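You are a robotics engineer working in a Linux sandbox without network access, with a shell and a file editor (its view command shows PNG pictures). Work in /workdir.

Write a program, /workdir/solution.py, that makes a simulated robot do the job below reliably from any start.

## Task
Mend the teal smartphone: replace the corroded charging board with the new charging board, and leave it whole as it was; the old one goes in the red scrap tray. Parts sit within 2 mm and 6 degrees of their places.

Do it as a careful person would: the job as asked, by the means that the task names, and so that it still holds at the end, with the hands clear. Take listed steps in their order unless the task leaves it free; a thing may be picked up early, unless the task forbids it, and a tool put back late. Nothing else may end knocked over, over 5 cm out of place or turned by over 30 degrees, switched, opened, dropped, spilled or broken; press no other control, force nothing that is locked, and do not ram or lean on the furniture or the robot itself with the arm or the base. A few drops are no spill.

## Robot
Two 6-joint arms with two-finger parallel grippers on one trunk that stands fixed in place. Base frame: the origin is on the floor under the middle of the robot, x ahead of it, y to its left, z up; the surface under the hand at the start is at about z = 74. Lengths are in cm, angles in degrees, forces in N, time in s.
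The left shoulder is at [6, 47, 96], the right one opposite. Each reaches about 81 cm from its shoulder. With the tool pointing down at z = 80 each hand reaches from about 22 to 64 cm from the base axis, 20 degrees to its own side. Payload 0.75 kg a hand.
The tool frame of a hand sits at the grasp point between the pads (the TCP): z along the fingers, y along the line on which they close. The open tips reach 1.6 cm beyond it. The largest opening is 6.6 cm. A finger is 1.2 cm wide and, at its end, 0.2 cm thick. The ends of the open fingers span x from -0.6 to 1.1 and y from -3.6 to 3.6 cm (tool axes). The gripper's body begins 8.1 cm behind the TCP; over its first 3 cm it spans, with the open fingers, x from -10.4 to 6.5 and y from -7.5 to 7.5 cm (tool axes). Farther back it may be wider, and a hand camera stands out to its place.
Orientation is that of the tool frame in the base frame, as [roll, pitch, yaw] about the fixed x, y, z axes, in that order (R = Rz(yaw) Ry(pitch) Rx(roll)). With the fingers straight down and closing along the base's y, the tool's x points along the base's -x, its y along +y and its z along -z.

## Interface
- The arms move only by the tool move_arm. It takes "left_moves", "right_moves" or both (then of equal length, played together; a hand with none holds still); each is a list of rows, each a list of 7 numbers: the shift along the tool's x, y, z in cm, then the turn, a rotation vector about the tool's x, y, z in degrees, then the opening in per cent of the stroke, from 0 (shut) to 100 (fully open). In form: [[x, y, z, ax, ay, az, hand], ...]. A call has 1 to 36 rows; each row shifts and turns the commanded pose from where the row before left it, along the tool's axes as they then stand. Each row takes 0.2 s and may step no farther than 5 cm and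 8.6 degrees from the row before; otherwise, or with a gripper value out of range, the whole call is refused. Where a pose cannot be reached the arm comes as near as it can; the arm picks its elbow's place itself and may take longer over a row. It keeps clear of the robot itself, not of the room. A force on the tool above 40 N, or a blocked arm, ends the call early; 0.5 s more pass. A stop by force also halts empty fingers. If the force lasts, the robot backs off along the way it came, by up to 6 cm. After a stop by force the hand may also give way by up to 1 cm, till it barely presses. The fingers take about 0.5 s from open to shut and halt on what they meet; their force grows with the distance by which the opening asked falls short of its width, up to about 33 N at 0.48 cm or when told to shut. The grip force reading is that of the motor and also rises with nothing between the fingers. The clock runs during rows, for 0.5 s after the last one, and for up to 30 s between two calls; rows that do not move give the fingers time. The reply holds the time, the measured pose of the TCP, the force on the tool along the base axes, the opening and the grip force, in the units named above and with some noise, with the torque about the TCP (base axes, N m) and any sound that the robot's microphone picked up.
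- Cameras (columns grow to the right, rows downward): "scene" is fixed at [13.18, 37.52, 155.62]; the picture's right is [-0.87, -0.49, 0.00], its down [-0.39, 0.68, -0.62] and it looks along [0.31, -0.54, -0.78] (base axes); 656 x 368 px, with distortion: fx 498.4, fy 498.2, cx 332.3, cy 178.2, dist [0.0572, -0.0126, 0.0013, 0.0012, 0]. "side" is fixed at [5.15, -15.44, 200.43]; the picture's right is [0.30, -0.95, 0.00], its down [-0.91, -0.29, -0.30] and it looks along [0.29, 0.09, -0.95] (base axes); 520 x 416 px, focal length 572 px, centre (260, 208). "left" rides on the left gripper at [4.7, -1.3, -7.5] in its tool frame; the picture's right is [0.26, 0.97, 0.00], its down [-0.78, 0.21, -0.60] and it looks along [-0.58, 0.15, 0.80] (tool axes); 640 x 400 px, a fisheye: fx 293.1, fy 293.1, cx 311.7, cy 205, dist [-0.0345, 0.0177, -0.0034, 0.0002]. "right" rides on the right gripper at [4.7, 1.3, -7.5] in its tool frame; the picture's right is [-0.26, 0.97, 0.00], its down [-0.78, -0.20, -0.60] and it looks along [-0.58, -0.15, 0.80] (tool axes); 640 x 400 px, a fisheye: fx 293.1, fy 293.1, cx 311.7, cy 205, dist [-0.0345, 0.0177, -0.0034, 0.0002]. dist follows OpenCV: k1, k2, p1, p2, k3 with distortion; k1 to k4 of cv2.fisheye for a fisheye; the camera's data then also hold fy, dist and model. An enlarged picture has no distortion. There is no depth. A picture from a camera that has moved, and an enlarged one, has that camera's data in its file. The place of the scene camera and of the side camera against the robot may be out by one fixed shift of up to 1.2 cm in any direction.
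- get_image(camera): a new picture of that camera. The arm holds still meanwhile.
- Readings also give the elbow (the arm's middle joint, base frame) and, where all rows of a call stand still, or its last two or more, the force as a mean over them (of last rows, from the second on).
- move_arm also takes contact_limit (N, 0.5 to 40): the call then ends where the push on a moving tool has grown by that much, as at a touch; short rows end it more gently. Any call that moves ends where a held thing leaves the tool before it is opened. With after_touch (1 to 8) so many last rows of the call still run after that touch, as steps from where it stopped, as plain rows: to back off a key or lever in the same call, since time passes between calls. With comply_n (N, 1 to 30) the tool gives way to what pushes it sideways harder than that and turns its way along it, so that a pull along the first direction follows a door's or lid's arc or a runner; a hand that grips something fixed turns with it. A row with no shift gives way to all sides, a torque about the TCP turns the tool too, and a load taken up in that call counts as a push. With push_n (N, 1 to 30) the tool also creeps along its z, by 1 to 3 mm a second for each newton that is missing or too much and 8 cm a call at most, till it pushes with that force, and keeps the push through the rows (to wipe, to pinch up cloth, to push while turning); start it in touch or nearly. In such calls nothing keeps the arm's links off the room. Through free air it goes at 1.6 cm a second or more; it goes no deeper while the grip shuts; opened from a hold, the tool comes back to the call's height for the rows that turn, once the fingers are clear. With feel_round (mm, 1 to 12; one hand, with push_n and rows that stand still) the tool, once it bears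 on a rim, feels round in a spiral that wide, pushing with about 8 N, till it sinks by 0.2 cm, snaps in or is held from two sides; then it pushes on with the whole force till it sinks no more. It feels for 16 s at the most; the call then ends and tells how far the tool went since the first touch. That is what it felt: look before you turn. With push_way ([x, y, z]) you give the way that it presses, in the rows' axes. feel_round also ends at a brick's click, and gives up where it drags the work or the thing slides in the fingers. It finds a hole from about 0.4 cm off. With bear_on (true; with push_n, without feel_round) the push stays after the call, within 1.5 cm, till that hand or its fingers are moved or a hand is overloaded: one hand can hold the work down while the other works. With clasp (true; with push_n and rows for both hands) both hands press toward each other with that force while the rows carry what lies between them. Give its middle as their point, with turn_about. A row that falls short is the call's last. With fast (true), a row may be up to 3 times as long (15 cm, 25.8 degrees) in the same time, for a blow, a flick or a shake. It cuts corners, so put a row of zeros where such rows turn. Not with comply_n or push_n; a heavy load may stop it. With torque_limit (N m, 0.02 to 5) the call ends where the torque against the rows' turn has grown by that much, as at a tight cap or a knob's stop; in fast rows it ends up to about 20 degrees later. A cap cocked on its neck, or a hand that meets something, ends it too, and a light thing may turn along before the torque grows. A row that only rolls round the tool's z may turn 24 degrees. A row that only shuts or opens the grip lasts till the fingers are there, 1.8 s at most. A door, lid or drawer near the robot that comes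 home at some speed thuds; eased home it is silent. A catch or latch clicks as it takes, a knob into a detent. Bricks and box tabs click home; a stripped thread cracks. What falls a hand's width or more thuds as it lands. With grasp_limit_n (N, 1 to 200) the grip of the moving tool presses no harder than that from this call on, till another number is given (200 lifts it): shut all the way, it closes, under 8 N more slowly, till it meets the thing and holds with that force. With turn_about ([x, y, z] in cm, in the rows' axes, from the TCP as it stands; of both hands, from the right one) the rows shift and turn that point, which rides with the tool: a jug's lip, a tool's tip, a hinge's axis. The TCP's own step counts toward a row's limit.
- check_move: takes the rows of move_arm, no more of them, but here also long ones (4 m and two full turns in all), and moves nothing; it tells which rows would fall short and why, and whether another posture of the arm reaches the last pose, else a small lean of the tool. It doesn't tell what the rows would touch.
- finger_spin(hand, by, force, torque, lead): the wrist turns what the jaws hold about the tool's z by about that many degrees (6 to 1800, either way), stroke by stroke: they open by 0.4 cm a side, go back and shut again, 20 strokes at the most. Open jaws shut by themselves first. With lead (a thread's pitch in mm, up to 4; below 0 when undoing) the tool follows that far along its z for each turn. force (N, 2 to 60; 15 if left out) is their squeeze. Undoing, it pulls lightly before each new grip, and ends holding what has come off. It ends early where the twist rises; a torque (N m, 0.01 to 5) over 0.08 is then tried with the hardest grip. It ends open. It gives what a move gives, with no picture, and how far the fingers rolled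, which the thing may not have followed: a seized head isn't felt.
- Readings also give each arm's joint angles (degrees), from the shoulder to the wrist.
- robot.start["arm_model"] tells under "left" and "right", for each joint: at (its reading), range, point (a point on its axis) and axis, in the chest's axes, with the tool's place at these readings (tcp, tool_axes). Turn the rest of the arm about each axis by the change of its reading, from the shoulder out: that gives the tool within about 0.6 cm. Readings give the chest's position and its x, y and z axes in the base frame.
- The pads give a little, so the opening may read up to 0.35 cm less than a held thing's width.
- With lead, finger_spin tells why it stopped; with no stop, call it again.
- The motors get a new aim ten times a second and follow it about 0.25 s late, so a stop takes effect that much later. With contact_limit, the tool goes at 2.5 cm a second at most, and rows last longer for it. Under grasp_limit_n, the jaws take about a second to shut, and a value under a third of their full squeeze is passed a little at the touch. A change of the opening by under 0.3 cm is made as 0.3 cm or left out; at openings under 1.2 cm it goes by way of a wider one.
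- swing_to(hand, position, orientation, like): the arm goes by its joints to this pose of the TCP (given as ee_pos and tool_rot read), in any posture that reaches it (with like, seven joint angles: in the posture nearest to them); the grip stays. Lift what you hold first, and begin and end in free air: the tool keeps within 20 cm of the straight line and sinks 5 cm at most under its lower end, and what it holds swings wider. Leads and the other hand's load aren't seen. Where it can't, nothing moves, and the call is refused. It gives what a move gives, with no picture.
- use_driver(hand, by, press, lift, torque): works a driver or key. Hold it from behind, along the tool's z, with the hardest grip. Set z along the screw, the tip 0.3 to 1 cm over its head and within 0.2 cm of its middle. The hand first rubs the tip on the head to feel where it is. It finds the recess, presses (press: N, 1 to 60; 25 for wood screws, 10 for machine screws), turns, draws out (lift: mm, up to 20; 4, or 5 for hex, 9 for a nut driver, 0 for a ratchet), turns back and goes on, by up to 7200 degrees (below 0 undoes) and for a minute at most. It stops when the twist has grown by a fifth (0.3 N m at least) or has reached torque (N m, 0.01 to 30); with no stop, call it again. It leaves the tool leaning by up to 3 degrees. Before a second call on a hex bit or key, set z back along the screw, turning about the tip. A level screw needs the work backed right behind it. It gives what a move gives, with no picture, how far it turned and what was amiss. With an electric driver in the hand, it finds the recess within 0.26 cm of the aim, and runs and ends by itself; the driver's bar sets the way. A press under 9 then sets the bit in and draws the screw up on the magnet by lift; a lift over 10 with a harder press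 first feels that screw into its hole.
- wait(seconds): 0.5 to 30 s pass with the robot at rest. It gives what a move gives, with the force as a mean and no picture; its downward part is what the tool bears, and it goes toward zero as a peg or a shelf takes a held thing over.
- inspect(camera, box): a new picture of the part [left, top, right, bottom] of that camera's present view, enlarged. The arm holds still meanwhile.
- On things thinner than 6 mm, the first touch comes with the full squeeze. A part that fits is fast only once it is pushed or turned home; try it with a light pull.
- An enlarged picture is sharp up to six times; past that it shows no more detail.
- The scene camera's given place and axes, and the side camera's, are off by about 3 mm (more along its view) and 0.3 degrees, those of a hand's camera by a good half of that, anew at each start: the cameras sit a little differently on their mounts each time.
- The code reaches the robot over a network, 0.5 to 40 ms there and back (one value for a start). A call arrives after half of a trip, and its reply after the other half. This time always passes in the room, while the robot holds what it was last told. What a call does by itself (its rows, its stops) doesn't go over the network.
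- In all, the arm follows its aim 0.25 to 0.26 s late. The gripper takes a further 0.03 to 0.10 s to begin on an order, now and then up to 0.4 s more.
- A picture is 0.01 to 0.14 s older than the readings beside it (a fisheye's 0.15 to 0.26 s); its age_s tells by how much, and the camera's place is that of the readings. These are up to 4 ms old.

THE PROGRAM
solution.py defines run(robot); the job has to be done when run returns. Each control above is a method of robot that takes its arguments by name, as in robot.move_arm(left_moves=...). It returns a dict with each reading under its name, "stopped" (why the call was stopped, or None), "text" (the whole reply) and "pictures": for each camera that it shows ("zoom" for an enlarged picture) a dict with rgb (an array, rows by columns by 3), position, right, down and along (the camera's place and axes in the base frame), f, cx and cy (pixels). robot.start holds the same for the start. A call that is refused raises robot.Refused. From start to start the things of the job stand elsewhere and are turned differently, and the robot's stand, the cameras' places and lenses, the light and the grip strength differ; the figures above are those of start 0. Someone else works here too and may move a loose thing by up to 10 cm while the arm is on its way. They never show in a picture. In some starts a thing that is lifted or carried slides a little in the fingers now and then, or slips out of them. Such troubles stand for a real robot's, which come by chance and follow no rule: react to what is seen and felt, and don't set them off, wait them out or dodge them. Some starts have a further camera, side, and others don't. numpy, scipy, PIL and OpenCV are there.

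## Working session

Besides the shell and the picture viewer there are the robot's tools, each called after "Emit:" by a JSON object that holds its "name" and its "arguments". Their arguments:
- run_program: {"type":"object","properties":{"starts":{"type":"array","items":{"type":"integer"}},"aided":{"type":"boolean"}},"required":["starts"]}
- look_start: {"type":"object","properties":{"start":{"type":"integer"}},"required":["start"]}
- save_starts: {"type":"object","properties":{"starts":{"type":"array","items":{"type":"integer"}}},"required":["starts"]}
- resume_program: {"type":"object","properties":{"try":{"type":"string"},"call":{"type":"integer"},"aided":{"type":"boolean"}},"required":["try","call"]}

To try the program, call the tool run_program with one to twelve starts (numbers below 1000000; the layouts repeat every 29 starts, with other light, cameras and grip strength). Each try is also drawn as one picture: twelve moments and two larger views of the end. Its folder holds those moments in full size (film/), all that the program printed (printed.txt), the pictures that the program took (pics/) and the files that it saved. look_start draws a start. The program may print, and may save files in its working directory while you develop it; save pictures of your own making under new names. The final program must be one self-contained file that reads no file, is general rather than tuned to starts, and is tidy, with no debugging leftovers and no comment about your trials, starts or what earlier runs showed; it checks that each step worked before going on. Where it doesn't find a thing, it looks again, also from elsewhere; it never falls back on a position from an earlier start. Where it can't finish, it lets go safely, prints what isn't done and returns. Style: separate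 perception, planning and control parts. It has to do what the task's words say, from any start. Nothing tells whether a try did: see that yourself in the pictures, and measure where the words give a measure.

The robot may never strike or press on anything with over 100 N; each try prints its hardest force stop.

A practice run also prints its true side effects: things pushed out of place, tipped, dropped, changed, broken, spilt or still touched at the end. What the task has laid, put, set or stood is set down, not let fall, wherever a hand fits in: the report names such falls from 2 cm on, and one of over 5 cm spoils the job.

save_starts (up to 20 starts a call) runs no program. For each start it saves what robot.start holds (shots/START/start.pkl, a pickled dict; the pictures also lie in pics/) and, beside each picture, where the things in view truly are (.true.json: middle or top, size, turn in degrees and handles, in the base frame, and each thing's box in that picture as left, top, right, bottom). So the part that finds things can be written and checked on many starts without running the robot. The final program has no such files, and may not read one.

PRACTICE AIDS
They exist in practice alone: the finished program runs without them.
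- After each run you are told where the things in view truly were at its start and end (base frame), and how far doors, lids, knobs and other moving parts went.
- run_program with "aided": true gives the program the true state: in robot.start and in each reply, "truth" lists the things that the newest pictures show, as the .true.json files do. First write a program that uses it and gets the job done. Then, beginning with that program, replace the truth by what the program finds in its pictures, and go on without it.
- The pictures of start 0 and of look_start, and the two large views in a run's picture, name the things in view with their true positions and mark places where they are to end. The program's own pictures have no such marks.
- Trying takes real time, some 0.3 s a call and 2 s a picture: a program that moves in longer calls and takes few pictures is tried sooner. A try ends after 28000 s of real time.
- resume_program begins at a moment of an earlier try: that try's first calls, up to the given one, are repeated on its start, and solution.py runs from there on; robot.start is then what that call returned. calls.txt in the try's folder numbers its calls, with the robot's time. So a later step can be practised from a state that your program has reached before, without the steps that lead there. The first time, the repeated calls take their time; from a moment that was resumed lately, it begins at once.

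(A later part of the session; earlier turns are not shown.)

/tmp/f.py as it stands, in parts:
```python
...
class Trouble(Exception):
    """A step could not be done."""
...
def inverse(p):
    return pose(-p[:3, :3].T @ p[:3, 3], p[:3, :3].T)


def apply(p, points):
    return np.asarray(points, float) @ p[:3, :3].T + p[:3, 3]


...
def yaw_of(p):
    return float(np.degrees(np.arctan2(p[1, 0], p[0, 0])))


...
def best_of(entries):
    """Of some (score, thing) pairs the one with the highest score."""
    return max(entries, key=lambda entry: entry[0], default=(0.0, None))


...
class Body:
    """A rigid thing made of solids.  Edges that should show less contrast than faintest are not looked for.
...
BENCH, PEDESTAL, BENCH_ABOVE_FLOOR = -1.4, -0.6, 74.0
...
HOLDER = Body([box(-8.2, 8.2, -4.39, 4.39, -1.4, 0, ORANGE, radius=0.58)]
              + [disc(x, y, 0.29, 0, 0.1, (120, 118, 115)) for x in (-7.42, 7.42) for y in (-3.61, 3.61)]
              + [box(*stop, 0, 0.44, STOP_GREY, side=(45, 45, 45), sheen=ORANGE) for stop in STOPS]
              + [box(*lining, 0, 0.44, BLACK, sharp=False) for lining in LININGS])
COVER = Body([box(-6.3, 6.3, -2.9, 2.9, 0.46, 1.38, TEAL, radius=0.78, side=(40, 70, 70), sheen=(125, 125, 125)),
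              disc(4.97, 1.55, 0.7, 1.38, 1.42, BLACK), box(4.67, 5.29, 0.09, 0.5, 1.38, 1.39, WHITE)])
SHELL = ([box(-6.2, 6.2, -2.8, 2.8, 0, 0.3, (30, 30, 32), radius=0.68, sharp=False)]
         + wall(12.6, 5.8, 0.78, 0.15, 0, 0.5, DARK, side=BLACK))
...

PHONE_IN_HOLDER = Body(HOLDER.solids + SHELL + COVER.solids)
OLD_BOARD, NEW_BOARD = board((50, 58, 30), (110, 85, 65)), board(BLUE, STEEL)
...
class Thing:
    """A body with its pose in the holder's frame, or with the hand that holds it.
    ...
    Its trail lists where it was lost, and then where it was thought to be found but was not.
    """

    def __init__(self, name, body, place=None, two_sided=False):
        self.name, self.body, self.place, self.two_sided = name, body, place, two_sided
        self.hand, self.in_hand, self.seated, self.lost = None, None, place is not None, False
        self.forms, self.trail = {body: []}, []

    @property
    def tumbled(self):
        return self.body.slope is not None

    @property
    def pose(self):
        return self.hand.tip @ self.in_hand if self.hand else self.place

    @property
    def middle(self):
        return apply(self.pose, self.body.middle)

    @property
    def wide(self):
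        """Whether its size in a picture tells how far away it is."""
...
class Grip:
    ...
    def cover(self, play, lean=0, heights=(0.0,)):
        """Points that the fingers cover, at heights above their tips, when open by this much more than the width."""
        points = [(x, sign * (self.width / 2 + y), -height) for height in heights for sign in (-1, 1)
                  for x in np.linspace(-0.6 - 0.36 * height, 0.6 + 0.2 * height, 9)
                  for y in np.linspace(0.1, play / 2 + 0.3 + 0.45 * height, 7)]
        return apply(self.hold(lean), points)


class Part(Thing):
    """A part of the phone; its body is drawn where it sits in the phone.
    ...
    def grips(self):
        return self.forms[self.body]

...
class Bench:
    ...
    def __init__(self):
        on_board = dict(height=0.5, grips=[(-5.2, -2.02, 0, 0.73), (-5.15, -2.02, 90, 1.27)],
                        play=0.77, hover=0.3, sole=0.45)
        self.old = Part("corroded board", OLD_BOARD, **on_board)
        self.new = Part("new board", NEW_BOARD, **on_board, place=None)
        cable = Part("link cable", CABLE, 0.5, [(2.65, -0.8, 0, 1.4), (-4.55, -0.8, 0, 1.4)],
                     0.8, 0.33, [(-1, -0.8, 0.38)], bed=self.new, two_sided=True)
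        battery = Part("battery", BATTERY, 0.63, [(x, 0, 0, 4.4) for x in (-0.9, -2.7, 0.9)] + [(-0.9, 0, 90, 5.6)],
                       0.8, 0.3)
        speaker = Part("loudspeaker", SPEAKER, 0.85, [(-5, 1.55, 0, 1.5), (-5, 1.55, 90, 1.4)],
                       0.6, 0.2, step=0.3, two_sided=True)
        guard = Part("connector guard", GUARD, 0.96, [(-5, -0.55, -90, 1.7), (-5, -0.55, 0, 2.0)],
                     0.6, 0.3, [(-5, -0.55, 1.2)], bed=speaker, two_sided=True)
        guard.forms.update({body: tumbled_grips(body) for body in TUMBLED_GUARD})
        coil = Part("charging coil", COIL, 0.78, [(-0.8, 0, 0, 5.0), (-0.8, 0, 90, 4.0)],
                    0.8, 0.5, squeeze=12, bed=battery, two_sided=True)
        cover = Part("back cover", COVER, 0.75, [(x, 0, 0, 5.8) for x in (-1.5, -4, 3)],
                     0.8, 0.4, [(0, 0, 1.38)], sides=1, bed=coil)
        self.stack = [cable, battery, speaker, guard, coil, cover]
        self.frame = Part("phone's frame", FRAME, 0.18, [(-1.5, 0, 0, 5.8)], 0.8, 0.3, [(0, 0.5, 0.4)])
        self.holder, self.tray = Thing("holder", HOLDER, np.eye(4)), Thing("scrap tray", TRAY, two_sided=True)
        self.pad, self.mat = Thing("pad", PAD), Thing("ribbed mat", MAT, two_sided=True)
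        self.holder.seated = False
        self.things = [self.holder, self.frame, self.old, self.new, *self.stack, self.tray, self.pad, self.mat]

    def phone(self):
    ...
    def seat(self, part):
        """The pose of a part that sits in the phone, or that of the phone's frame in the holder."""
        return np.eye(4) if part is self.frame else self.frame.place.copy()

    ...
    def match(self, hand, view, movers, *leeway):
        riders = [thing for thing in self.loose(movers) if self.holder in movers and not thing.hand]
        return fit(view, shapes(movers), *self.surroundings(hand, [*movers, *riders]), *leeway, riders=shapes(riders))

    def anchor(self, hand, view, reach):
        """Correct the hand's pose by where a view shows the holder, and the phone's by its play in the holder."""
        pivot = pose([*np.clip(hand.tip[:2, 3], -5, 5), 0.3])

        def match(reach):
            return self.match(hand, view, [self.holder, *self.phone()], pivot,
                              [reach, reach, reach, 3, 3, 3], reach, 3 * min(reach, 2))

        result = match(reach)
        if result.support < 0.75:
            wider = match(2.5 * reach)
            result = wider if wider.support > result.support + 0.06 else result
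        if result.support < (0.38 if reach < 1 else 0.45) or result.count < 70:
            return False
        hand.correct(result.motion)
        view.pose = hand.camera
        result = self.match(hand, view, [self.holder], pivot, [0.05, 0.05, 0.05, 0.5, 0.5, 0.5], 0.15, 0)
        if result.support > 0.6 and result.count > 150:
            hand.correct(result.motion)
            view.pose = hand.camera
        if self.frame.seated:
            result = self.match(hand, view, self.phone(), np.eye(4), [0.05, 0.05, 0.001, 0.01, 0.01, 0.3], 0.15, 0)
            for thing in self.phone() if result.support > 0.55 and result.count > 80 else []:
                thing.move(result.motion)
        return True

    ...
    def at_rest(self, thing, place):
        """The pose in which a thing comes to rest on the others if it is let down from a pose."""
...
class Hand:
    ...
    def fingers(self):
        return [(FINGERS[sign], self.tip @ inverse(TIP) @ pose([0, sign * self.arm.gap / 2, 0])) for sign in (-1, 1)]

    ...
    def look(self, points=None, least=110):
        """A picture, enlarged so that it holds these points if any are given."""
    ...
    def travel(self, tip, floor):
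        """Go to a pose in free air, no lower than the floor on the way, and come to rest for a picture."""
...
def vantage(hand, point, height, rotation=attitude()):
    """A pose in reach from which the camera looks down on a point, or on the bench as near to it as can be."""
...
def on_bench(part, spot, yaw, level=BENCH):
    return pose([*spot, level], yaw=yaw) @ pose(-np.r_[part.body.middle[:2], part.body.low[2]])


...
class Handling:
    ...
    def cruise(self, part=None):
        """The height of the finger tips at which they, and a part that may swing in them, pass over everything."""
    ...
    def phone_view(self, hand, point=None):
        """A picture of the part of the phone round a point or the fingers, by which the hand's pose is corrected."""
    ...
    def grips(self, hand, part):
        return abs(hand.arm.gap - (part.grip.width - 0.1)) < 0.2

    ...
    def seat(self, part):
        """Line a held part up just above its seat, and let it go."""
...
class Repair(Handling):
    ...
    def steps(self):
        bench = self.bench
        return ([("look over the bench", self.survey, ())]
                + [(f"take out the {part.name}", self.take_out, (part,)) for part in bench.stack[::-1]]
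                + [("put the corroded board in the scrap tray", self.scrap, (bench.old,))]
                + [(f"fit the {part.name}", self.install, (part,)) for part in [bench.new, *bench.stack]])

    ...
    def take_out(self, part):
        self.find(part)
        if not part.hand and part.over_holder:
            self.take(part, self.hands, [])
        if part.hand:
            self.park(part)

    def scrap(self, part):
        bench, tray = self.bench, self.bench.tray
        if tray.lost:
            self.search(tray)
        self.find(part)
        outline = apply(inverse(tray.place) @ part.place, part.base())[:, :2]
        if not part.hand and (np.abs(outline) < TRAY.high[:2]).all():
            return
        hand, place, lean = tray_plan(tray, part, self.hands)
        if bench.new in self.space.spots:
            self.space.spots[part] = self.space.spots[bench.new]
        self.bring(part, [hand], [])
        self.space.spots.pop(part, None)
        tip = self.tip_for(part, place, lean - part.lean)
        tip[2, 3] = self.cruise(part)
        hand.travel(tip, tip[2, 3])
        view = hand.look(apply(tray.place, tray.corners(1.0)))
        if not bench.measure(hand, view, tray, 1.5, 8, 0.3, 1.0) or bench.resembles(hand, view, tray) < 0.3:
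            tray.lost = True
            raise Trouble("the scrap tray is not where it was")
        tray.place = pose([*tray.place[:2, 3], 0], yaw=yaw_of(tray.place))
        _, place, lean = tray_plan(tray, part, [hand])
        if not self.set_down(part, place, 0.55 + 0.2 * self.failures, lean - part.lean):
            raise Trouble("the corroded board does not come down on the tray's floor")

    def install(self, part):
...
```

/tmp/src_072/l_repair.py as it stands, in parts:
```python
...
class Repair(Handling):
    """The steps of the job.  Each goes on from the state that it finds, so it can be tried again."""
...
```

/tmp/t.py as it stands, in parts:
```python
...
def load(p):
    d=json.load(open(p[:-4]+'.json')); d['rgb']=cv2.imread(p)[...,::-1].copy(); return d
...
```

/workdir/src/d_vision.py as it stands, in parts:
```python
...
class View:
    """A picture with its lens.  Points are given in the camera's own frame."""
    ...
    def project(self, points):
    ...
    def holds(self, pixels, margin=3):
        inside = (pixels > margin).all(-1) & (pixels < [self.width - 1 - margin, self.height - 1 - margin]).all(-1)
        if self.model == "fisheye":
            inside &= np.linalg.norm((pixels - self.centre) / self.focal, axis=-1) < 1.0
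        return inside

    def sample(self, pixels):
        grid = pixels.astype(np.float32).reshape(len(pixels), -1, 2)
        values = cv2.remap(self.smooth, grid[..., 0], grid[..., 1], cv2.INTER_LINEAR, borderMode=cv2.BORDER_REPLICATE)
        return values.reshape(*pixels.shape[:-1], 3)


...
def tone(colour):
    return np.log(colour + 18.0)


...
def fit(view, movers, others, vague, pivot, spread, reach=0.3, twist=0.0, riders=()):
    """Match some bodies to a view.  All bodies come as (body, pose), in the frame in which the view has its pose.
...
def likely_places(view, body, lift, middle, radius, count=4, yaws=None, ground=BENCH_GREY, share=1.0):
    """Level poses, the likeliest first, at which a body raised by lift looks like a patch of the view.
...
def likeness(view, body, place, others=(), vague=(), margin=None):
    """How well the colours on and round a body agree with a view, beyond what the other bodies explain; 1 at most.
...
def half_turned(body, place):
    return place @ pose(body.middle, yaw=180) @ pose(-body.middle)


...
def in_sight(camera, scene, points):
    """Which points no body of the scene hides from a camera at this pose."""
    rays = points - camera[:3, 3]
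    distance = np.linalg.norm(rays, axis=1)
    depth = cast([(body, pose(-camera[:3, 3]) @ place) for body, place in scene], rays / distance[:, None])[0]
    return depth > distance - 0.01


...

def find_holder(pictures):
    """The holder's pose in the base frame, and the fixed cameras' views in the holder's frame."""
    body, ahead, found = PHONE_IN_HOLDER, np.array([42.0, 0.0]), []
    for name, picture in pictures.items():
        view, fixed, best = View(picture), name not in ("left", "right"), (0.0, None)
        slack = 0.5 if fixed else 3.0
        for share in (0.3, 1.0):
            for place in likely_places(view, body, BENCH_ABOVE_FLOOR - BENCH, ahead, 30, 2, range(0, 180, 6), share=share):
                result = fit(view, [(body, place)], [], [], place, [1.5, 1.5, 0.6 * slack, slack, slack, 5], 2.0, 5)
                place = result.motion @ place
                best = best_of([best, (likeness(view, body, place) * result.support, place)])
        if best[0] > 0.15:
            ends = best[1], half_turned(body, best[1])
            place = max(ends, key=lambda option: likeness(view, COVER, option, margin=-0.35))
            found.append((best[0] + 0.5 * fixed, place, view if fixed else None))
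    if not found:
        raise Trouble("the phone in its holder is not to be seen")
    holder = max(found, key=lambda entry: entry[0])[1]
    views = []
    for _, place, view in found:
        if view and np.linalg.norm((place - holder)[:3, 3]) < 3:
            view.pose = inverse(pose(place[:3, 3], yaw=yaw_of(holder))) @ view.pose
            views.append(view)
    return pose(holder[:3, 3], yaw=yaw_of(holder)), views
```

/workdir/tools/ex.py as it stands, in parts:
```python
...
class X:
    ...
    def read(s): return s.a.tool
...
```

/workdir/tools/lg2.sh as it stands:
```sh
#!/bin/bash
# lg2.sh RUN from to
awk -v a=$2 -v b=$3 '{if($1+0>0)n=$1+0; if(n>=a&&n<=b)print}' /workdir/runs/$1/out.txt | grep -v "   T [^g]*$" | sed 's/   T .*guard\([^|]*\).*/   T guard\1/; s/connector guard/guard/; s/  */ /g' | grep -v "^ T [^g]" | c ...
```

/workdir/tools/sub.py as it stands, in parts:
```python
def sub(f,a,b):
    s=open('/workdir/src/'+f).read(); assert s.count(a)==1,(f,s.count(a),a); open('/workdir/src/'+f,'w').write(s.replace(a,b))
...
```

```bash
cd /workdir; cat > /tmp/e.py <<'EOF'
exec(open('tools/sub.py').read())
s=open('src/d_vision.py').read()
i=s.index('def find_holder(pictures):'); j=s.index('    if not found:\n        raise Trouble("the phone in its holder')
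s=s[:i]+'''def holder_is_empty(view, scene):
    """Whether a view shows, past the scene, the holder's orange top where the phone should lie."""
    points = np.array(list(itertools.product(np.arange(-5, 5.1, 0.5), np.arange(-2, 2.1, 0.5), [0])))
    pixels = view.project(apply(inverse(view.pose), points))
    tones = tone(view.sample(pixels))[view.holds(pixels) & in_sight(view.pose, scene, points)]
    return len(tones) > 0 and np.mean(tones[:, 0] - tones[:, 2] > 0.7) > 0.7


def sight_holder(view, slack):
    """The rating and the pose, in the base frame, of the holder with the phone; the view may be askew by the slack.

    Where the marks on the cover do not tell the phone's ends apart, it is taken to lie upright as seen from the robot.
    """
    body, level, rated = PHONE_IN_HOLDER, BENCH_ABOVE_FLOOR - BENCH, []
    for share in (0.3, 1.0):
        for place in likely_places(view, body, level, np.array([42.0, 0.0]), 30, 2, range(0, 180, 6), share=share):
            result = fit(view, [(body, place)], [], [], place, [1.5, 1.5, 0.6 * slack, slack, slack, 5], 2.0, 5)
            rated.append((likeness(view, body, result.motion @ place) * result.support, result.motion @ place))
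    score, place = best_of(rated)
    ends = [] if place is None else [place, half_turned(body, place)]
    return score, best_of((likeness(view, COVER, end, margin=-0.35) + 0.15 * end[0, 0], end) for end in ends)[1]


def find_holder(pictures):
    """The holder's pose in the base frame, and the fixed cameras' views in the holder's frame."""
    found = []
    for name, picture in pictures.items():
        view, fixed = View(picture), name not in ("left", "right")
        score, place = sight_holder(view, 0.5 if fixed else 3.0)
        if score > 0.15:
            found.append((score + 0.5 * fixed, place, view if fixed else None))
'''+s[j:]
s=s.replace("holder = max(found, key=lambda entry: entry[0])[1]\n    views = []","holder, views = best_of(found)[1], []")
open('src/d_vision.py','w').write(s)
sub('a_base.py','Of some (score, thing) pairs the one','Of some (score, thing, ...) entries the one')
sub('c_models.py','PHONE_IN_HOLDER = Body(HOLDER.solids + SHELL + COVER.solids)','CLOSED_PHONE, PHONE_IN_HOLDER = Body(SHELL + COVER.solids), Body(HOLDER.solids + SHELL + COVER.solids)')
sub('e_bench.py','''        self.holder, self.tray = Thing(''','''        self.closed = Part("closed phone", CLOSED_PHONE, 0.18, [(x, 0, 0, 5.8) for x in (-1.5, 1.5)],
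                           0.8, 0.3, cover.presses, sides=1, place=None)
        self.holder, self.tray = Thing(''')
sub('e_bench.py','''        self.things = [self.holder, self.frame, self.old, self.new, *self.stack, self.tray, self.pad, self.mat]
''','''
    @property
    def things(self):
        """While the phone has a place as one closed piece, that stands for its parts."""
        phone = [self.frame, self.old, *self.stack] if self.closed.place is None else [self.closed]
        return [self.holder, *phone, self.new, self.tray, self.pad, self.mat]
''')
sub('e_bench.py','''        if self.frame.seated:
            result = self.match(hand, view, self.phone()''','''        if self.phone():
            result = self.match(hand, view, self.phone()''')
sub('l_repair.py','''        return ([("look over the bench", self.survey, ())]
                + [(f"take out the {part.name}", self.take_out, (part,)) for part in bench.stack[::-1]]
''','''        *inside, cover = bench.stack
        return ([("look over the bench", self.survey, ()), ("take off the back cover", self.open_phone, (cover,))]
                + [(f"take out the {part.name}", self.take_out, (part,)) for part in inside[::-1]]
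''')
sub('l_repair.py','''    def scrap(self, part):''','''    def open_phone(self, cover):
        """Take the cover off.  If the holder's catch lets go first, put the whole phone back and begin anew."""
        bench, closed = self.bench, self.bench.closed
        if closed.place is not None:
            self.install(closed)
            cover.place, cover.seated, closed.place, closed.seated = bench.seat(cover), True, None, False
        self.take_out(cover)
        hand = self.active
        hand.travel(vantage(hand, np.array([-2.0, 0, 0]), 4), self.cruise())
        if holder_is_empty(hand.look(), hand.fingers()):
            closed.place = cover.place
            closed.place = bench.at_rest(closed, cover.place)
            self.phone_view(hand)
            raise Trouble("the whole phone came out of its holder")

    def scrap(self, part):''')
EOF
python3 /tmp/e.py; tools/final.sh /tmp/f.py; python3 tools/names.py /tmp/f.py | grep -v "unused local"; grep -n "things\b" tools/dev.py; cat tools/hook_edge.py | head -40; sed -n 1,200p tools/dev.py
```

```text
unused globals ['STOP_GREY', 'run', 'finger']
attrs never read set()
long lines 0 max 120
82:        for a,b in zip(job.bench.things,fresh.things):
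85:        for a in job.bench.things: a.__dict__.pop('grips',None)
86:        if not hasattr(job.bench,'mat'): job.bench.mat=fresh.mat;job.bench.things.append(fresh.mat)
87:        for a in job.bench.things:
88:            if getattr(a,'bed',None) in fresh.things: a.bed=job.bench.things[fresh.things.index(a.bed)]
import sys
_G=Hand.travel.__globals__;_G['TRIES']=4
_rng=np.random.default_rng(int(abs(job.robot.start['left_ee_pos'][0]*1000+job.robot.start['right_ee_pos'][1]*77)));_done=set()
def _drop(self,part):
    hand,B=part.hand,self.bench;_done.add(part.name);size=(part.body.high-part.body.low)[:2].min()
    for _ in range(200):
        o=[B.holder]*4+[t for t in(B.stack[-1],B.tray,B.mat,B.pad) if t is not part and t in B.known() and not t.hand and not t.seated];t=o[_rng.integers(len(o))]
        k=_rng.integers(2);s=_rng.choice([-1,1]);p=t.body.low+_rng.random(3)*(t.body.high-t.body.low)
        p[k]=t.body.middle[k]+s*((t.body.high-t.body.low)[k]/2+_rng.uniform(-0.1,0.45)*size);p=apply(t.pose,p)
        tip=pose([*p[:2],0],yaw=_rng.uniform(-20,20))@pose(-part.middle*[1,1,0])@hand.tip;tip[2,3]=self.cruise(part)
        if hand.stretch(tip)<REACH and np.linalg.norm(p[:2]-part.middle[:2])<16 and p[0]<6: break
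    hand.rise(max(0,tip[2,3]-hand.tip[2,3]));path=hand.arm.line(hand.tool_for(tip),2.0)
    if len(path)>1: hand.arm.follow(path[:-1],learn=0.0)
    hand.arm.opening=min(100.,100*(part.grip.width+0.5)/STROKE);hand.arm.follow(path[-1:],learn=0.0,rest=2);hand.grip(0,hand.squeeze)
    raise Trouble(f'INJECTED slip of the {part.name}')
_park,_out,_att,_tipfor=Repair.park,Repair.take_out,Repair.attempt,Repair.tip_for
def park(self,part,others=()):
    if part.name not in _done: _drop(self,part)
    return _park(self,part,others)
def tip_for(self,part,*a):
    if part.name not in _done: _drop(self,part)
    return _tipfor(self,part,*a)
def take_out(self,part):
    self.find(part)
    if not part.hand and part.name in _done and (tilt_of(part.place)>4 or part.middle[2]>-0.7): self.take(part,self.hands,[])
    return _out(self,part)
def attempt(self,step,*a):
    try: _att(self,step,*a)
    except Trouble as t:
        P('GAVE UP',t);self.recover()
        if a and a[0].hand: self.unload()
Repair.park,Repair.take_out,Repair.attempt,Repair.tip_for=park,take_out,attempt,tip_for
import pickle,json,os,time,traceback
np.set_printoptions(precision=2,suppress=True,linewidth=220)
DEV={'n':0,'pic':0,'fits':[],'calls':[],'truth':{},'origin':None}
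def P(*a):
    with open('out.txt','a') as f: print(*a,file=f)
def log(*a):
    out=[]
    for x in a:
        if isinstance(x,Hand):
            T=x.tip;x=f"| {x.side[0]} tip {T[:3,3]} F {x.arm.force.round(0)} gap {x.arm.gap} off {(x.arm.chain.solve(x.arm.aim,x.arm.joints)-x.arm.joints)[1:3].round(1)}"
        elif isinstance(x,np.ndarray) and x.shape==(4,4): x=f"{x[:3,3]} yaw {yaw_of(x):.1f}"
        elif isinstance(x,float): x=round(x,2)
        out.append(x)
    if out[0]=='   misfit':
        t=open('out.txt').read();open('out.txt','w').write(t[:-1]+' ~ '+str(out[1])+'\n');return
    P(DEV['n'],*out)
class Spy:
    def __init__(s,robot): s.r=robot; s.start=robot.start; s.Refused=robot.Refused
    def __getattr__(s,n):
        def f(**k):
            r=getattr(s.r,n)(**k); DEV['n']+=1; DEV['pic']+=len(r.get('pictures') or {})>0
            DEV['calls'].append((n,k,{a:b for a,b in r.items() if a!='pictures'}))
            for t in r.get('truth',[]): DEV['truth'][t['name']]=(DEV['n'],t)
            x=[l for l in r['text'].split('\n') if l.startswith(('heard','stopped','felt'))]
            if x or r.get('stopped'): P(DEV['n'],'  !!',x,r.get('stopped'))
            return r
        return f
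def _names(L):
    g={id(v):k for k,v in globals().items() if isinstance(v,Body)};g.update({id(FINGERS[k]):k for k in(-1,1)});g.update({id(b):f'GUARD_T{k}' for k,b in enumerate(TUMBLED_GUARD)})
    return [(g.get(id(b),'?'),p.copy()) for b,p in L]
_fit=fit
def fit(view,movers,others,vague,pivot,spread,reach=0.3,twist=0.0,riders=()):
    t=time.process_time();r=_fit(view,movers,others,vague,pivot,spread,reach,twist,riders)
    m=_names(movers);d=step_of(inverse(pivot)@r.motion@pivot)
    DEV['fits'].append(dict(call=DEV['n'],pose=view.pose.copy(),movers=m,others=_names(others),vague=_names([*riders,*vague]),pivot=pivot.copy(),spread=spread,reach=reach,twist=twist,motion=r.motion,support=r.support,count=r.count))
    if reach<0.75 and reach!=0.1 and twist!=6 and r.support<(0.5 if m[0][0] in('HOLDER','FRAME') else 0.62) and DEV['n']>4: P(DEV['n'],f'    fit#{len(DEV["fits"])-1}',m[0][0],f'r{reach:.1f} {r.support:.2f}/{r.count}',d[:3],d[3:].round(1),f'{time.process_time()-t:.1f}s')
    return r
_follow=Arm.follow
def follow(self,path,rest=0,learn=0.5,**o):
    q,off=self.joints.copy(),self.offset.copy();_follow(self,path,rest,learn,**o)
    DEV.setdefault('moves',[]).append(dict(n=DEV['n'],side=self.side,q=q,path=np.array(path),got=self.joints.copy(),off=off,aim=self.chain.solve(self.aim,self.joints),rest=rest,learn=learn,F=self.force,z=self.tool[2,3],hr=np.linalg.norm((apply(self.tool,self.chain.wrist)-self.chain.shoulder)[:2])))
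Arm.follow=follow
class Pk(pickle.Pickler):
    def persistent_id(s,o):
        if isinstance(o,Spy): return 'ROBOT'
        if isinstance(o,Body): return _names([(o,np.eye(4))])[0][0]
        if isinstance(o,type) and o.__name__ in('Repair','Bench','Hand','Arm','Chain','View','Thing','Part','Grip','FreeSpace'): return o.__name__
class Upk(pickle.Unpickler):
    def persistent_load(s,k): return s.robot if k=='ROBOT' else TUMBLED_GUARD[int(k[-1])] if str(k).startswith('GUARD_T') else globals()[k]
SHORT={'white battery':'battery','square loudspeaker':'spk','charging coil':'coil','amber link cable':'cable','connector guard':'guard','corroded charging board':'old','teal back cover':'cover','new charging board':'new','smartphone frame':'frame','red scrap tray':'tray'}
SEEN={}
def truth():
    o=[]
    for n,(c,t) in DEV['truth'].items():
        if n in SHORT and c>=DEV['n']-1:
            if DEV['origin'] is None and n=='smartphone frame': DEV['origin']=np.array([*t['centre'][:2],75.4])
            if DEV['origin'] is not None: 
                x=f"{SHORT[n]} {','.join('%g'%v for v in (np.array(t['centre'])-DEV['origin']).round(1)+0)} y{t['yaw']+90:.0f} t{t['tilt']} z{t['foot_top_z'][0]-75.4:.1f}"
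                if SEEN.get(n)!=x: o.append(x)
                SEEN[n]=x
    if o: P('   T',' | '.join(o))
def inject(job,cfg,robot):
    """practice only: let go of carried parts at random, to exercise the recovery"""
    rng=np.random.default_rng(int(abs(robot.start['left_ee_pos'][0]*1000+robot.start['right_ee_pos'][1]*77))+cfg.get('seed',0));done=set();_travel=Hand.travel
    def travel(self,tip,floor):
        part=job.bench.held_by(self)
        if part and np.linalg.norm((tip-self.tip)[:2,3])>3 and len(done)<cfg.get('most',4) and part.name not in done and rng.random()<cfg['slip']*cfg.get('weights',{}).get(part.name,1):
            done.add(part.name)
            if self.tip[2,3]<floor-0.4: self.rise(floor-self.tip[2,3])
            path=self.arm.line(self.tool_for(raised(tip,max(0,floor-tip[2,3]))),2.0);k=int(rng.integers(0,max(1,len(path)-1)))
            if k: self.arm.follow(path[:k],learn=0.0)
            self.arm.opening=min(100.,100*(part.grip.width+0.5)/STROKE);self.arm.follow(path[k:k+3],learn=0.0);self.grip(0,self.squeeze)
            raise Trouble(f'INJECTED slip of the {part.name}')
        return _travel(self,tip,floor)
    if cfg.get('slip'): Hand.travel=travel
    if cfg.get('hook'): exec(open('/workdir/tools/'+cfg['hook']).read(),{**globals(),'job':job})
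def run(robot):
    cfg=json.load(open('/workdir/dev.json'));robot=Spy(robot);first=0
    if cfg.get('resume') and robot.start['time_s']>1:
        u=Upk(open('/workdir/runs/'+cfg['resume'],'rb'));u.robot=robot;job,first,DEV['n'],DEV['origin']=u.load()
        fresh=Bench();job.bench.frame.__class__=Part
        for a,b in zip(job.bench.things,fresh.things):
            for k,v in b.__dict__.items():
                if k not in('place','hand','in_hand','seated','lost','lean') or k not in a.__dict__: a.__dict__[k]=v
        for a in job.bench.things: a.__dict__.pop('grips',None)
        if not hasattr(job.bench,'mat'): job.bench.mat=fresh.mat;job.bench.things.append(fresh.mat)
        for a in job.bench.things:
            if getattr(a,'bed',None) in fresh.things: a.bed=job.bench.things[fresh.things.index(a.bed)]
        for k,v in Repair(robot).__dict__.items(): job.__dict__.setdefault(k,v)
        for h in job.hands:
            if not hasattr(h.arm,"snaps"): h.arm.snaps=0;h.arm.offset=h.arm.offset+[0,0.6,0,0,0,0]
    else: job=Repair(robot)
    t0=time.time();inject(job,cfg,robot)
    try:
        for i,(name,step,args) in enumerate(job.steps()):
            if i<first: continue
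            if i>=cfg.get('stop',99): break
            Pk(open(f's{i}.pkl','wb')).dump((job,i,DEV['n'],DEV['origin']))
            P('=====',i,name,'call',DEV['n'],f'real {time.time()-t0:.0f} cpu {time.process_time():.0f}')
            job.attempt(step,*args) if hasattr(job,'attempt') else step(*args)
            truth()
        Pk(open(f's{i}.pkl' if i>=cfg.get('stop',99) else 'end.pkl','wb')).dump((job,i,DEV['n'],DEV['origin']))
        P('END call',DEV['n'],f'real {time.time()-t0:.0f}')
        if hasattr(job,'finish') and 'stop' not in cfg: job.finish()
    except Exception as e:
        P('FAILED',traceback.format_exc()[-900:]);print('FAILED',repr(e));truth()
        if hasattr(job,'finish') and 'stop' not in cfg: job.finish()
    finally:
        pickle.dump(DEV,open('dev.pkl','wb'))
```

```bash
cd /workdir; cat > /tmp/e.py <<'EOF'
exec(open('tools/sub.py').read())
sub('l_repair.py','''            closed.place = cover.place
            closed.place = bench.at_rest(closed, cover.place)
''','''            closed.place = on_bench(closed, cover.middle[:2], yaw_of(cover.place))
''')
EOF
python3 /tmp/e.py; cat > tools/hook_whole.py <<'EOF'
_cover=job.bench.stack[-1];_cover.grips[0].point[2]=0.15
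_park=Repair.park
def park(self,part,others=()):
    _cover.grips[0].point[2]=0.75
    return _park(self,part,others)
Repair.park=park
EOF
echo '{"hook":"hook_whole.py","stop":3}' > dev.json; tools/mk.sh; python3 -m py_compile solution.py
```

```text
(no output)
```

Emit:
{"name": "run_program", "arguments": {"starts": [1021,2116,2117,2118,2119,2120], "aided": true}}

```text
start 1021: the program ran to its end; ended at 200 s after 176 calls; force stops 0; side effects: none; picture: runs/078_start1021/film.png
truly, at the start (base frame, cm): new charging board middle [43.0, 18.0, 75.3], turned -90.0 degrees; smartphone frame middle [48.8, 5.5, 76.0], turned -90.0 degrees; teal back cover middle [48.8, 5.5, 76.3], turned -90.0 degrees; scrap top [53.5, 19.5, 74.4], turned -90.0 degrees; red scrap tray middle [53.5, 19.5, 75.1], turned -90.0 degrees; display module middle [45.5, -21.2, 75.3], turned -90.0 degrees; earpiece capsule middle [45.5, -27.3, 75.3], turned -90.0 degrees; round loudspeaker middle [56.0, -21.2, 75.4], turned -90.0 degrees; grey chassis middle [58.0, -29.0, 75.7], turned -90.0 degrees; rubber keypad middle [45.5, -38.0, 75.4], turned -90.0 degrees; smartphone leaflet middle [74.3, 4.4, 87.3], turned -89.0 degrees
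truly, at the end (base frame, cm): new charging board middle [43.0, 18.0, 75.3], turned -90.0 degrees; white battery middle [47.9, 5.5, 76.0], turned -90.0 degrees; square loudspeaker middle [43.8, 7.1, 76.2], turned -90.0 degrees; charging coil middle [35.8, -1.8, 74.3], turned -90.0 degrees; smartphone frame middle [48.8, 5.5, 76.0], turned -90.0 degrees; amber link cable middle [47.8, 4.7, 75.9], turned -90.0 degrees; connector guard middle [43.8, 4.9, 76.4], turned -90.0 degrees; teal back cover middle [32.5, 15.8, 74.5], turned -88.0 degrees; corroded charging board middle [43.8, 5.5, 75.9], turned -90.0 degrees; scrap top [53.5, 19.5, 74.4], turned -90.0 degrees; display module middle [45.5, -21.2, 75.3], turned -90.0 degrees; rubber keypad middle [45.5, -38.0, 75.4], turned -90.0 degrees; white torch lamp middle [45.5, -32.0, 75.4], turned -90.0 degrees; earpiece capsule middle [45.5, -27.3, 75.3], turned -90.0 degrees; red scrap tray middle [53.5, 19.5, 75.1], turned -90.0 degrees; round loudspeaker middle [56.0, -21.2, 75.4], turned -90.0 degrees
Trying again: the whole phone came out of its holder.

start 2116: the program ran to its end; ended at 244 s after 191 calls; force stops 0; side effects: none; picture: runs/078_start2116/film.png
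truly, at the start (base frame, cm): new charging board middle [38.0, 8.0, 75.3], turned -90.0 degrees; smartphone frame middle [43.8, -4.5, 76.0], turned -90.0 degrees; teal back cover middle [43.8, -4.5, 76.3], turned -90.0 degrees; scrap top [49.6, 5.0, 74.4], turned -179.0 degrees; display module middle [40.5, -31.2, 75.3], turned -90.0 degrees; round loudspeaker middle [51.0, -31.2, 75.4], turned -90.0 degrees; earpiece capsule middle [40.5, -37.3, 75.3], turned -90.0 degrees; red scrap tray middle [49.6, 5.0, 75.1], turned -179.0 degrees; white torch lamp middle [40.5, -42.0, 75.4], turned -90.0 degrees; grey chassis middle [53.0, -39.0, 75.7], turned -90.0 degrees; smartphone leaflet middle [72.6, -7.3, 87.3], turned -80.0 degrees; rubber keypad middle [40.5, -48.0, 75.4], turned -90.0 degrees; front housing middle [53.0, -48.0, 75.6], turned -90.0 degrees
truly, at the end (base frame, cm): new charging board middle [38.0, 8.0, 75.3], turned -90.0 degrees; white battery middle [42.9, -4.5, 76.0], turned -90.0 degrees; square loudspeaker middle [38.8, -2.9, 76.2], turned -90.0 degrees; charging coil middle [29.1, 4.4, 74.3], turned 0.0 degrees; smartphone frame middle [43.8, -4.5, 76.0], turned -90.0 degrees; amber link cable middle [42.8, -5.3, 75.9], turned -90.0 degrees; connector guard middle [38.8, -5.1, 76.4], turned -90.0 degrees; teal back cover middle [31.7, -33.7, 74.5], turned -1.0 degrees; corroded charging board middle [38.8, -4.5, 75.9], turned -90.0 degrees; scrap top [49.6, 5.0, 74.4], turned -179.0 degrees; red scrap tray middle [49.6, 5.0, 75.1], turned -179.0 degrees; display module middle [40.5, -31.2, 75.3], turned -90.0 degrees; round loudspeaker middle [51.0, -31.2, 75.4], turned -90.0 degrees; earpiece capsule middle [40.5, -37.3, 75.3], turned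 -90.0 degrees; smartphone leaflet middle [72.6, -7.3, 87.3], turned -80.0 degrees
Trying again: the whole phone came out of its holder.

start 2117: the program ran to its end; ended at 132 s after 103 calls; force stops 0; side effects: none; picture: runs/078_start2117/film.png
truly, at the start (base frame, cm): new charging board middle [43.0, 8.0, 75.3], turned -90.0 degrees; smartphone frame middle [48.8, -4.5, 76.0], turned -90.0 degrees; teal back cover middle [48.8, -4.5, 76.3], turned -90.0 degrees; scrap top [34.6, -7.0, 74.4], turned -84.0 degrees; red scrap tray middle [34.6, -7.0, 75.1], turned -84.0 degrees; display module middle [45.5, -31.2, 75.3], turned -90.0 degrees; earpiece capsule middle [45.5, -37.3, 75.3], turned -90.0 degrees; white torch lamp middle [45.5, -42.0, 75.4], turned -90.0 degrees; round loudspeaker middle [56.0, -31.2, 75.4], turned -90.0 degrees
truly, at the end (base frame, cm): new charging board middle [43.0, 8.0, 75.3], turned -90.0 degrees; smartphone frame middle [48.8, -4.5, 76.1], turned -90.0 degrees; teal back cover middle [48.8, -4.5, 76.4], turned -90.0 degrees; scrap top [34.6, -7.0, 74.4], turned -84.0 degrees; red scrap tray middle [34.6, -7.0, 75.1], turned -84.0 degrees; display module middle [45.5, -31.2, 75.3], turned -90.0 degrees; smartphone leaflet middle [72.4, -6.9, 87.3], turned -93.0 degrees; round loudspeaker middle [56.0, -31.2, 75.4], turned -90.0 degrees; earpiece capsule middle [45.5, -37.3, 75.3], turned -90.0 degrees; grey chassis middle [58.0, -39.0, 75.7], turned -90.0 degrees; rubber keypad middle [45.5, -48.0, 75.4], turned -90.0 degrees; front housing middle [58.0, -48.0, 75.6], turned -90.0 degrees
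Trying again: the back cover sticks in the frame.
Trying again: the holder is not to be seen.
Trying again: the holder is not to be seen.
Trying again: the holder is not to be seen.
Trying again: the holder is not to be seen.
Trying again: the holder is not to be seen.
Trying again: the holder is not to be seen.
Trying again: the holder is not to be seen.
FAILED Trouble('the holder is not to be seen')

start 2118: the program ran to its end; ended at 206 s after 162 calls; force stops 0; side effects: none; picture: runs/078_start2118/film.png
truly, at the start (base frame, cm): new charging board middle [38.0, 18.0, 75.3], turned -90.0 degrees; smartphone frame middle [43.8, 5.5, 76.0], turned -90.0 degrees; teal back cover middle [43.8, 5.5, 76.3], turned -90.0 degrees; scrap top [48.5, 19.5, 74.4], turned -90.0 degrees; display module middle [40.5, -21.2, 75.3], turned -90.0 degrees; earpiece capsule middle [40.5, -27.3, 75.3], turned -90.0 degrees; round loudspeaker middle [51.0, -21.2, 75.4], turned -90.0 degrees; red scrap tray middle [48.5, 19.5, 75.1], turned -90.0 degrees; white torch lamp middle [40.5, -32.0, 75.4], turned -90.0 degrees; grey chassis middle [53.0, -29.0, 75.7], turned -90.0 degrees; rubber keypad middle [40.5, -38.0, 75.4], turned -90.0 degrees; front housing middle [53.0, -38.0, 75.6], turned -90.0 degrees; smartphone leaflet middle [71.0, 5.8, 87.3], turned -89.0 degrees
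truly, at the end (base frame, cm): new charging board middle [38.0, 18.0, 75.3], turned -90.0 degrees; white battery middle [42.9, 5.5, 76.0], turned -90.0 degrees; square loudspeaker middle [38.8, 7.1, 76.2], turned -90.0 degrees; charging coil middle [28.8, -3.5, 74.3], turned 0.0 degrees; smartphone frame middle [43.8, 5.5, 76.0], turned -90.0 degrees; amber link cable middle [42.9, 4.7, 75.9], turned -90.0 degrees; connector guard middle [38.8, 4.9, 76.4], turned -90.0 degrees; teal back cover middle [29.3, 5.8, 74.5], turned 0.0 degrees; corroded charging board middle [38.8, 5.5, 75.9], turned -90.0 degrees; scrap top [48.5, 19.5, 74.4], turned -90.0 degrees; rubber keypad middle [40.5, -38.0, 75.4], turned -90.0 degrees; display module middle [40.5, -21.2, 75.3], turned -90.0 degrees; white torch lamp middle [40.5, -32.0, 75.4], turned -90.0 degrees; earpiece capsule middle [40.5, -27.3, 75.3], turned -90.0 degrees; front housing middle [53.0, -38.0, 75.6], turned -90.0 degrees; grey chassis middle [53.0, -29.0, 75.7], turned -90.0 degrees
Trying again: the whole phone came out of its holder.

start 2119: the program ran to its end; ended at 253 s after 188 calls; force stops 0; side effects: none; picture: runs/078_start2119/film.png
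truly, at the start (base frame, cm): new charging board middle [38.0, 13.0, 75.3], turned -90.0 degrees; smartphone frame middle [43.8, 0.5, 76.0], turned -90.0 degrees; teal back cover middle [43.8, 0.5, 76.3], turned -90.0 degrees; scrap top [48.5, 14.5, 74.4], turned -90.0 degrees; display module middle [40.5, -26.2, 75.3], turned -90.0 degrees; round loudspeaker middle [51.0, -26.2, 75.4], turned -90.0 degrees; earpiece capsule middle [40.5, -32.3, 75.3], turned -90.0 degrees; red scrap tray middle [48.5, 14.5, 75.1], turned -90.0 degrees; white torch lamp middle [40.5, -37.0, 75.4], turned -90.0 degrees; grey chassis middle [53.0, -34.0, 75.7], turned -90.0 degrees; smartphone leaflet middle [72.2, -1.3, 87.3], turned -91.0 degrees; rubber keypad middle [40.5, -43.0, 75.4], turned -90.0 degrees
truly, at the end (base frame, cm): new charging board middle [38.0, 13.0, 75.3], turned -90.0 degrees; white battery middle [42.9, 0.5, 76.0], turned -90.0 degrees; square loudspeaker middle [38.8, 2.0, 76.2], turned -90.0 degrees; charging coil middle [38.1, 20.0, 74.3], turned 0.0 degrees; smartphone frame middle [43.8, 0.5, 76.0], turned -90.0 degrees; amber link cable middle [42.8, -0.3, 75.9], turned -90.0 degrees; connector guard middle [38.8, -0.1, 76.4], turned -90.0 degrees; teal back cover middle [30.2, 15.0, 74.5], turned 0.0 degrees; corroded charging board middle [38.8, 0.5, 75.9], turned -90.0 degrees; scrap top [48.5, 14.5, 74.4], turned -90.0 degrees; red scrap tray middle [48.5, 14.5, 75.1], turned -90.0 degrees; white torch lamp middle [40.5, -37.0, 75.4], turned -90.0 degrees; earpiece capsule middle [40.5, -32.3, 75.3], turned -90.0 degrees; rubber keypad middle [40.5, -43.0, 75.4], turned -90.0 degrees; display module middle [40.5, -26.2, 75.3], turned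 -90.0 degrees; grey chassis middle [53.0, -34.0, 75.7], turned -90.0 degrees
Trying again: the whole phone came out of its holder.

start 2120: the program ran to its end; ended at 208 s after 171 calls; force stops 0; side effects: none; picture: runs/078_start2120/film.png
truly, at the start (base frame, cm): new charging board middle [43.0, 3.0, 75.3], turned -90.0 degrees; smartphone frame middle [48.8, -9.5, 76.0], turned -90.0 degrees; teal back cover middle [48.8, -9.5, 76.3], turned -90.0 degrees; scrap top [53.5, 4.5, 74.4], turned -90.0 degrees; display module middle [45.5, -36.2, 75.3], turned -90.0 degrees; earpiece capsule middle [45.5, -42.3, 75.3], turned -90.0 degrees; round loudspeaker middle [56.0, -36.2, 75.4], turned -90.0 degrees; white torch lamp middle [45.5, -47.0, 75.4], turned -90.0 degrees; grey chassis middle [58.0, -44.0, 75.7], turned -90.0 degrees; rubber keypad middle [45.5, -53.0, 75.4], turned -90.0 degrees; red scrap tray middle [53.5, 4.5, 75.1], turned -90.0 degrees; front housing middle [58.0, -53.0, 75.6], turned -90.0 degrees; smartphone leaflet middle [77.2, -13.9, 87.3], turned -77.0 degrees
truly, at the end (base frame, cm): new charging board middle [43.0, 3.0, 75.3], turned -90.0 degrees; white battery middle [47.9, -9.5, 76.0], turned -90.0 degrees; square loudspeaker middle [43.8, -8.0, 76.2], turned -89.0 degrees; charging coil middle [30.8, -1.3, 74.3], turned -90.0 degrees; smartphone frame middle [48.8, -9.5, 76.0], turned -90.0 degrees; amber link cable middle [47.9, -10.3, 75.9], turned -90.0 degrees; connector guard middle [43.8, -10.1, 76.4], turned -90.0 degrees; teal back cover middle [31.7, -9.4, 74.5], turned -90.0 degrees; corroded charging board middle [43.8, -9.5, 75.9], turned -89.0 degrees; scrap top [53.5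, 4.5, 74.4], turned -90.0 degrees; red scrap tray middle [53.5, 4.5, 75.1], turned -90.0 degrees; display module middle [45.5, -36.2, 75.3], turned -90.0 degrees; round loudspeaker middle [56.0, -36.2, 75.4], turned -90.0 degrees; earpiece capsule middle [45.5, -42.3, 75.3], turned -90.0 degrees
Trying again: the whole phone came out of its holder.
```

```bash
cd /workdir; tools/lg2.sh 078_start2117 18 80 | cut -c1-170 | head -70; python3 tools/pv.py 078_start2117 $(python3 - <<'EOF'
import pickle
D=pickle.load(open('/workdir/runs/078_start2117/dev.pkl','rb'))
cs=[i+1 for i,c in enumerate(D['calls']) if c[0]=='inspect']
print(*cs[3:9])
EOF
)
```

```text
19 pick back cover 1.67 [ 0.02 -0.02 -1.61] | r tip [-1.38 -0.01 1.89] F [ 4. 5. -6.] gap 6.59 off [-2.2 0.5]
24 pick back cover 0.0 [-0.04 -0.04 -0.01] | r tip [-1.35 -0.03 0.29] F [-15. -18. 2.] gap 6.59 off [0. 0.5]
25 relaxed [-0.18 0.07 -0.4 ]
29 pick back cover 0.0 [ 0.03 -0.06 0.04] | r tip [-1.43 -0.05 0.24] F [ 2. 4. -5.] gap 6.59 off [-1.7 0.6]
30 relaxed [ 0.04 -0.06 0.09]
31 !! ['heard: pop, pop'] None
31 grip 15 0 0.8 [ 0.08 -0.03 0.06] | r tip [-1.48 -0.02 0.22] F [-7. -8. 1.] gap 5.76 off [-1.3 0.3]
32 lift 0.45 [-0.06 -0.11 0.35]
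33 lift 1.0 [-0.11 -0.19 0.66]
36 fit#70 FRAME r0.6 0.00/0 [0. 0. 0.] [0. 0. 0.] 0.0s
36 fit#71 FRAME r0.6 0.00/0 [0. 0. 0.] [0. 0. 0.] 0.0s
40 twisted [0.05 0.02 0.08] 1.04 | r tip [-1.43 0. 0.3 ] F [10. 11. -5.] gap 5.76 off [-1.6 0.7]
41 lift 0.45 [-0.05 -0.09 0.31]
42 lift 1.0 [-0.1 -0.14 0.73]
45 fit#74 FRAME r0.6 0.23/52 [0.13 0.07 0.01] [-0.1 0.1 0.2] 0.1s
45 fit#75 FRAME r0.6 0.23/52 [0.13 0.07 0.01] [-0.1 0.1 0.2] 0.1s
49 twisted [-0.02 0.11 0.22] -0.9 | r tip [-1.49 0.09 0.44] F [-12. -16. 4.] gap 5.76 off [0.5 0.3]
50 lift 0.45 [-0.06 -0.02 0.33]
51 lift 1.0 [-0.03 -0. 0.67]
54 fit#78 FRAME r0.6 0.00/0 [0. 0. 0.] [0. 0. 0.] 0.0s
54 fit#79 FRAME r0.6 0.00/0 [0. 0. 0.] [0. 0. 0.] 0.0s
56 twisted [0.01 0.03 0.09] -0.13 | r tip [-1.47 0.01 0.31] F [ 1. 0. -3.] gap 5.76 off [-0.9 0.3]
57 !! ['heard: snap'] None
57 TROUBLE the back cover sticks in the frame
62 fit#82 FRAME r0.4 0.00/0 [0. 0. 0.] [0. 0. 0.] 0.0s
62 fit#83 FRAME r0.4 0.00/0 [0. 0. 0.] [0. 0. 0.] 0.0s
62 side 180.0 0 [0. 0. 0.] 0.0 0.0
65 fit#88 FRAME r0.4 0.00/0 [0. 0. 0.] [0. 0. 0.] 0.0s
65 fit#89 FRAME r0.4 0.00/0 [0. 0. 0.] [0. 0. 0.] 0.0s
65 side 90.0 0 [0. 0. 0.] 0.0 0.0
68 fit#92 HOLDER r0.7 0.30/202 [ 0.01 -0.11 -0.05] [ 0.3 -0.3 0. ] 0.1s
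68 TROUBLE the holder is not to be seen
73 fit#94 HOLDER r0.7 0.27/197 [-0.01 -0.1 -0.05] [ 0.3 -0.3 0. ] 0.1s
73 TROUBLE the holder is not to be seen
78 fit#96 HOLDER r0.7 0.31/195 [ 0.01 -0.13 -0.03] [ 0.3 -0.3 0.1] 0.1s
78 TROUBLE the holder is not to be seen
```

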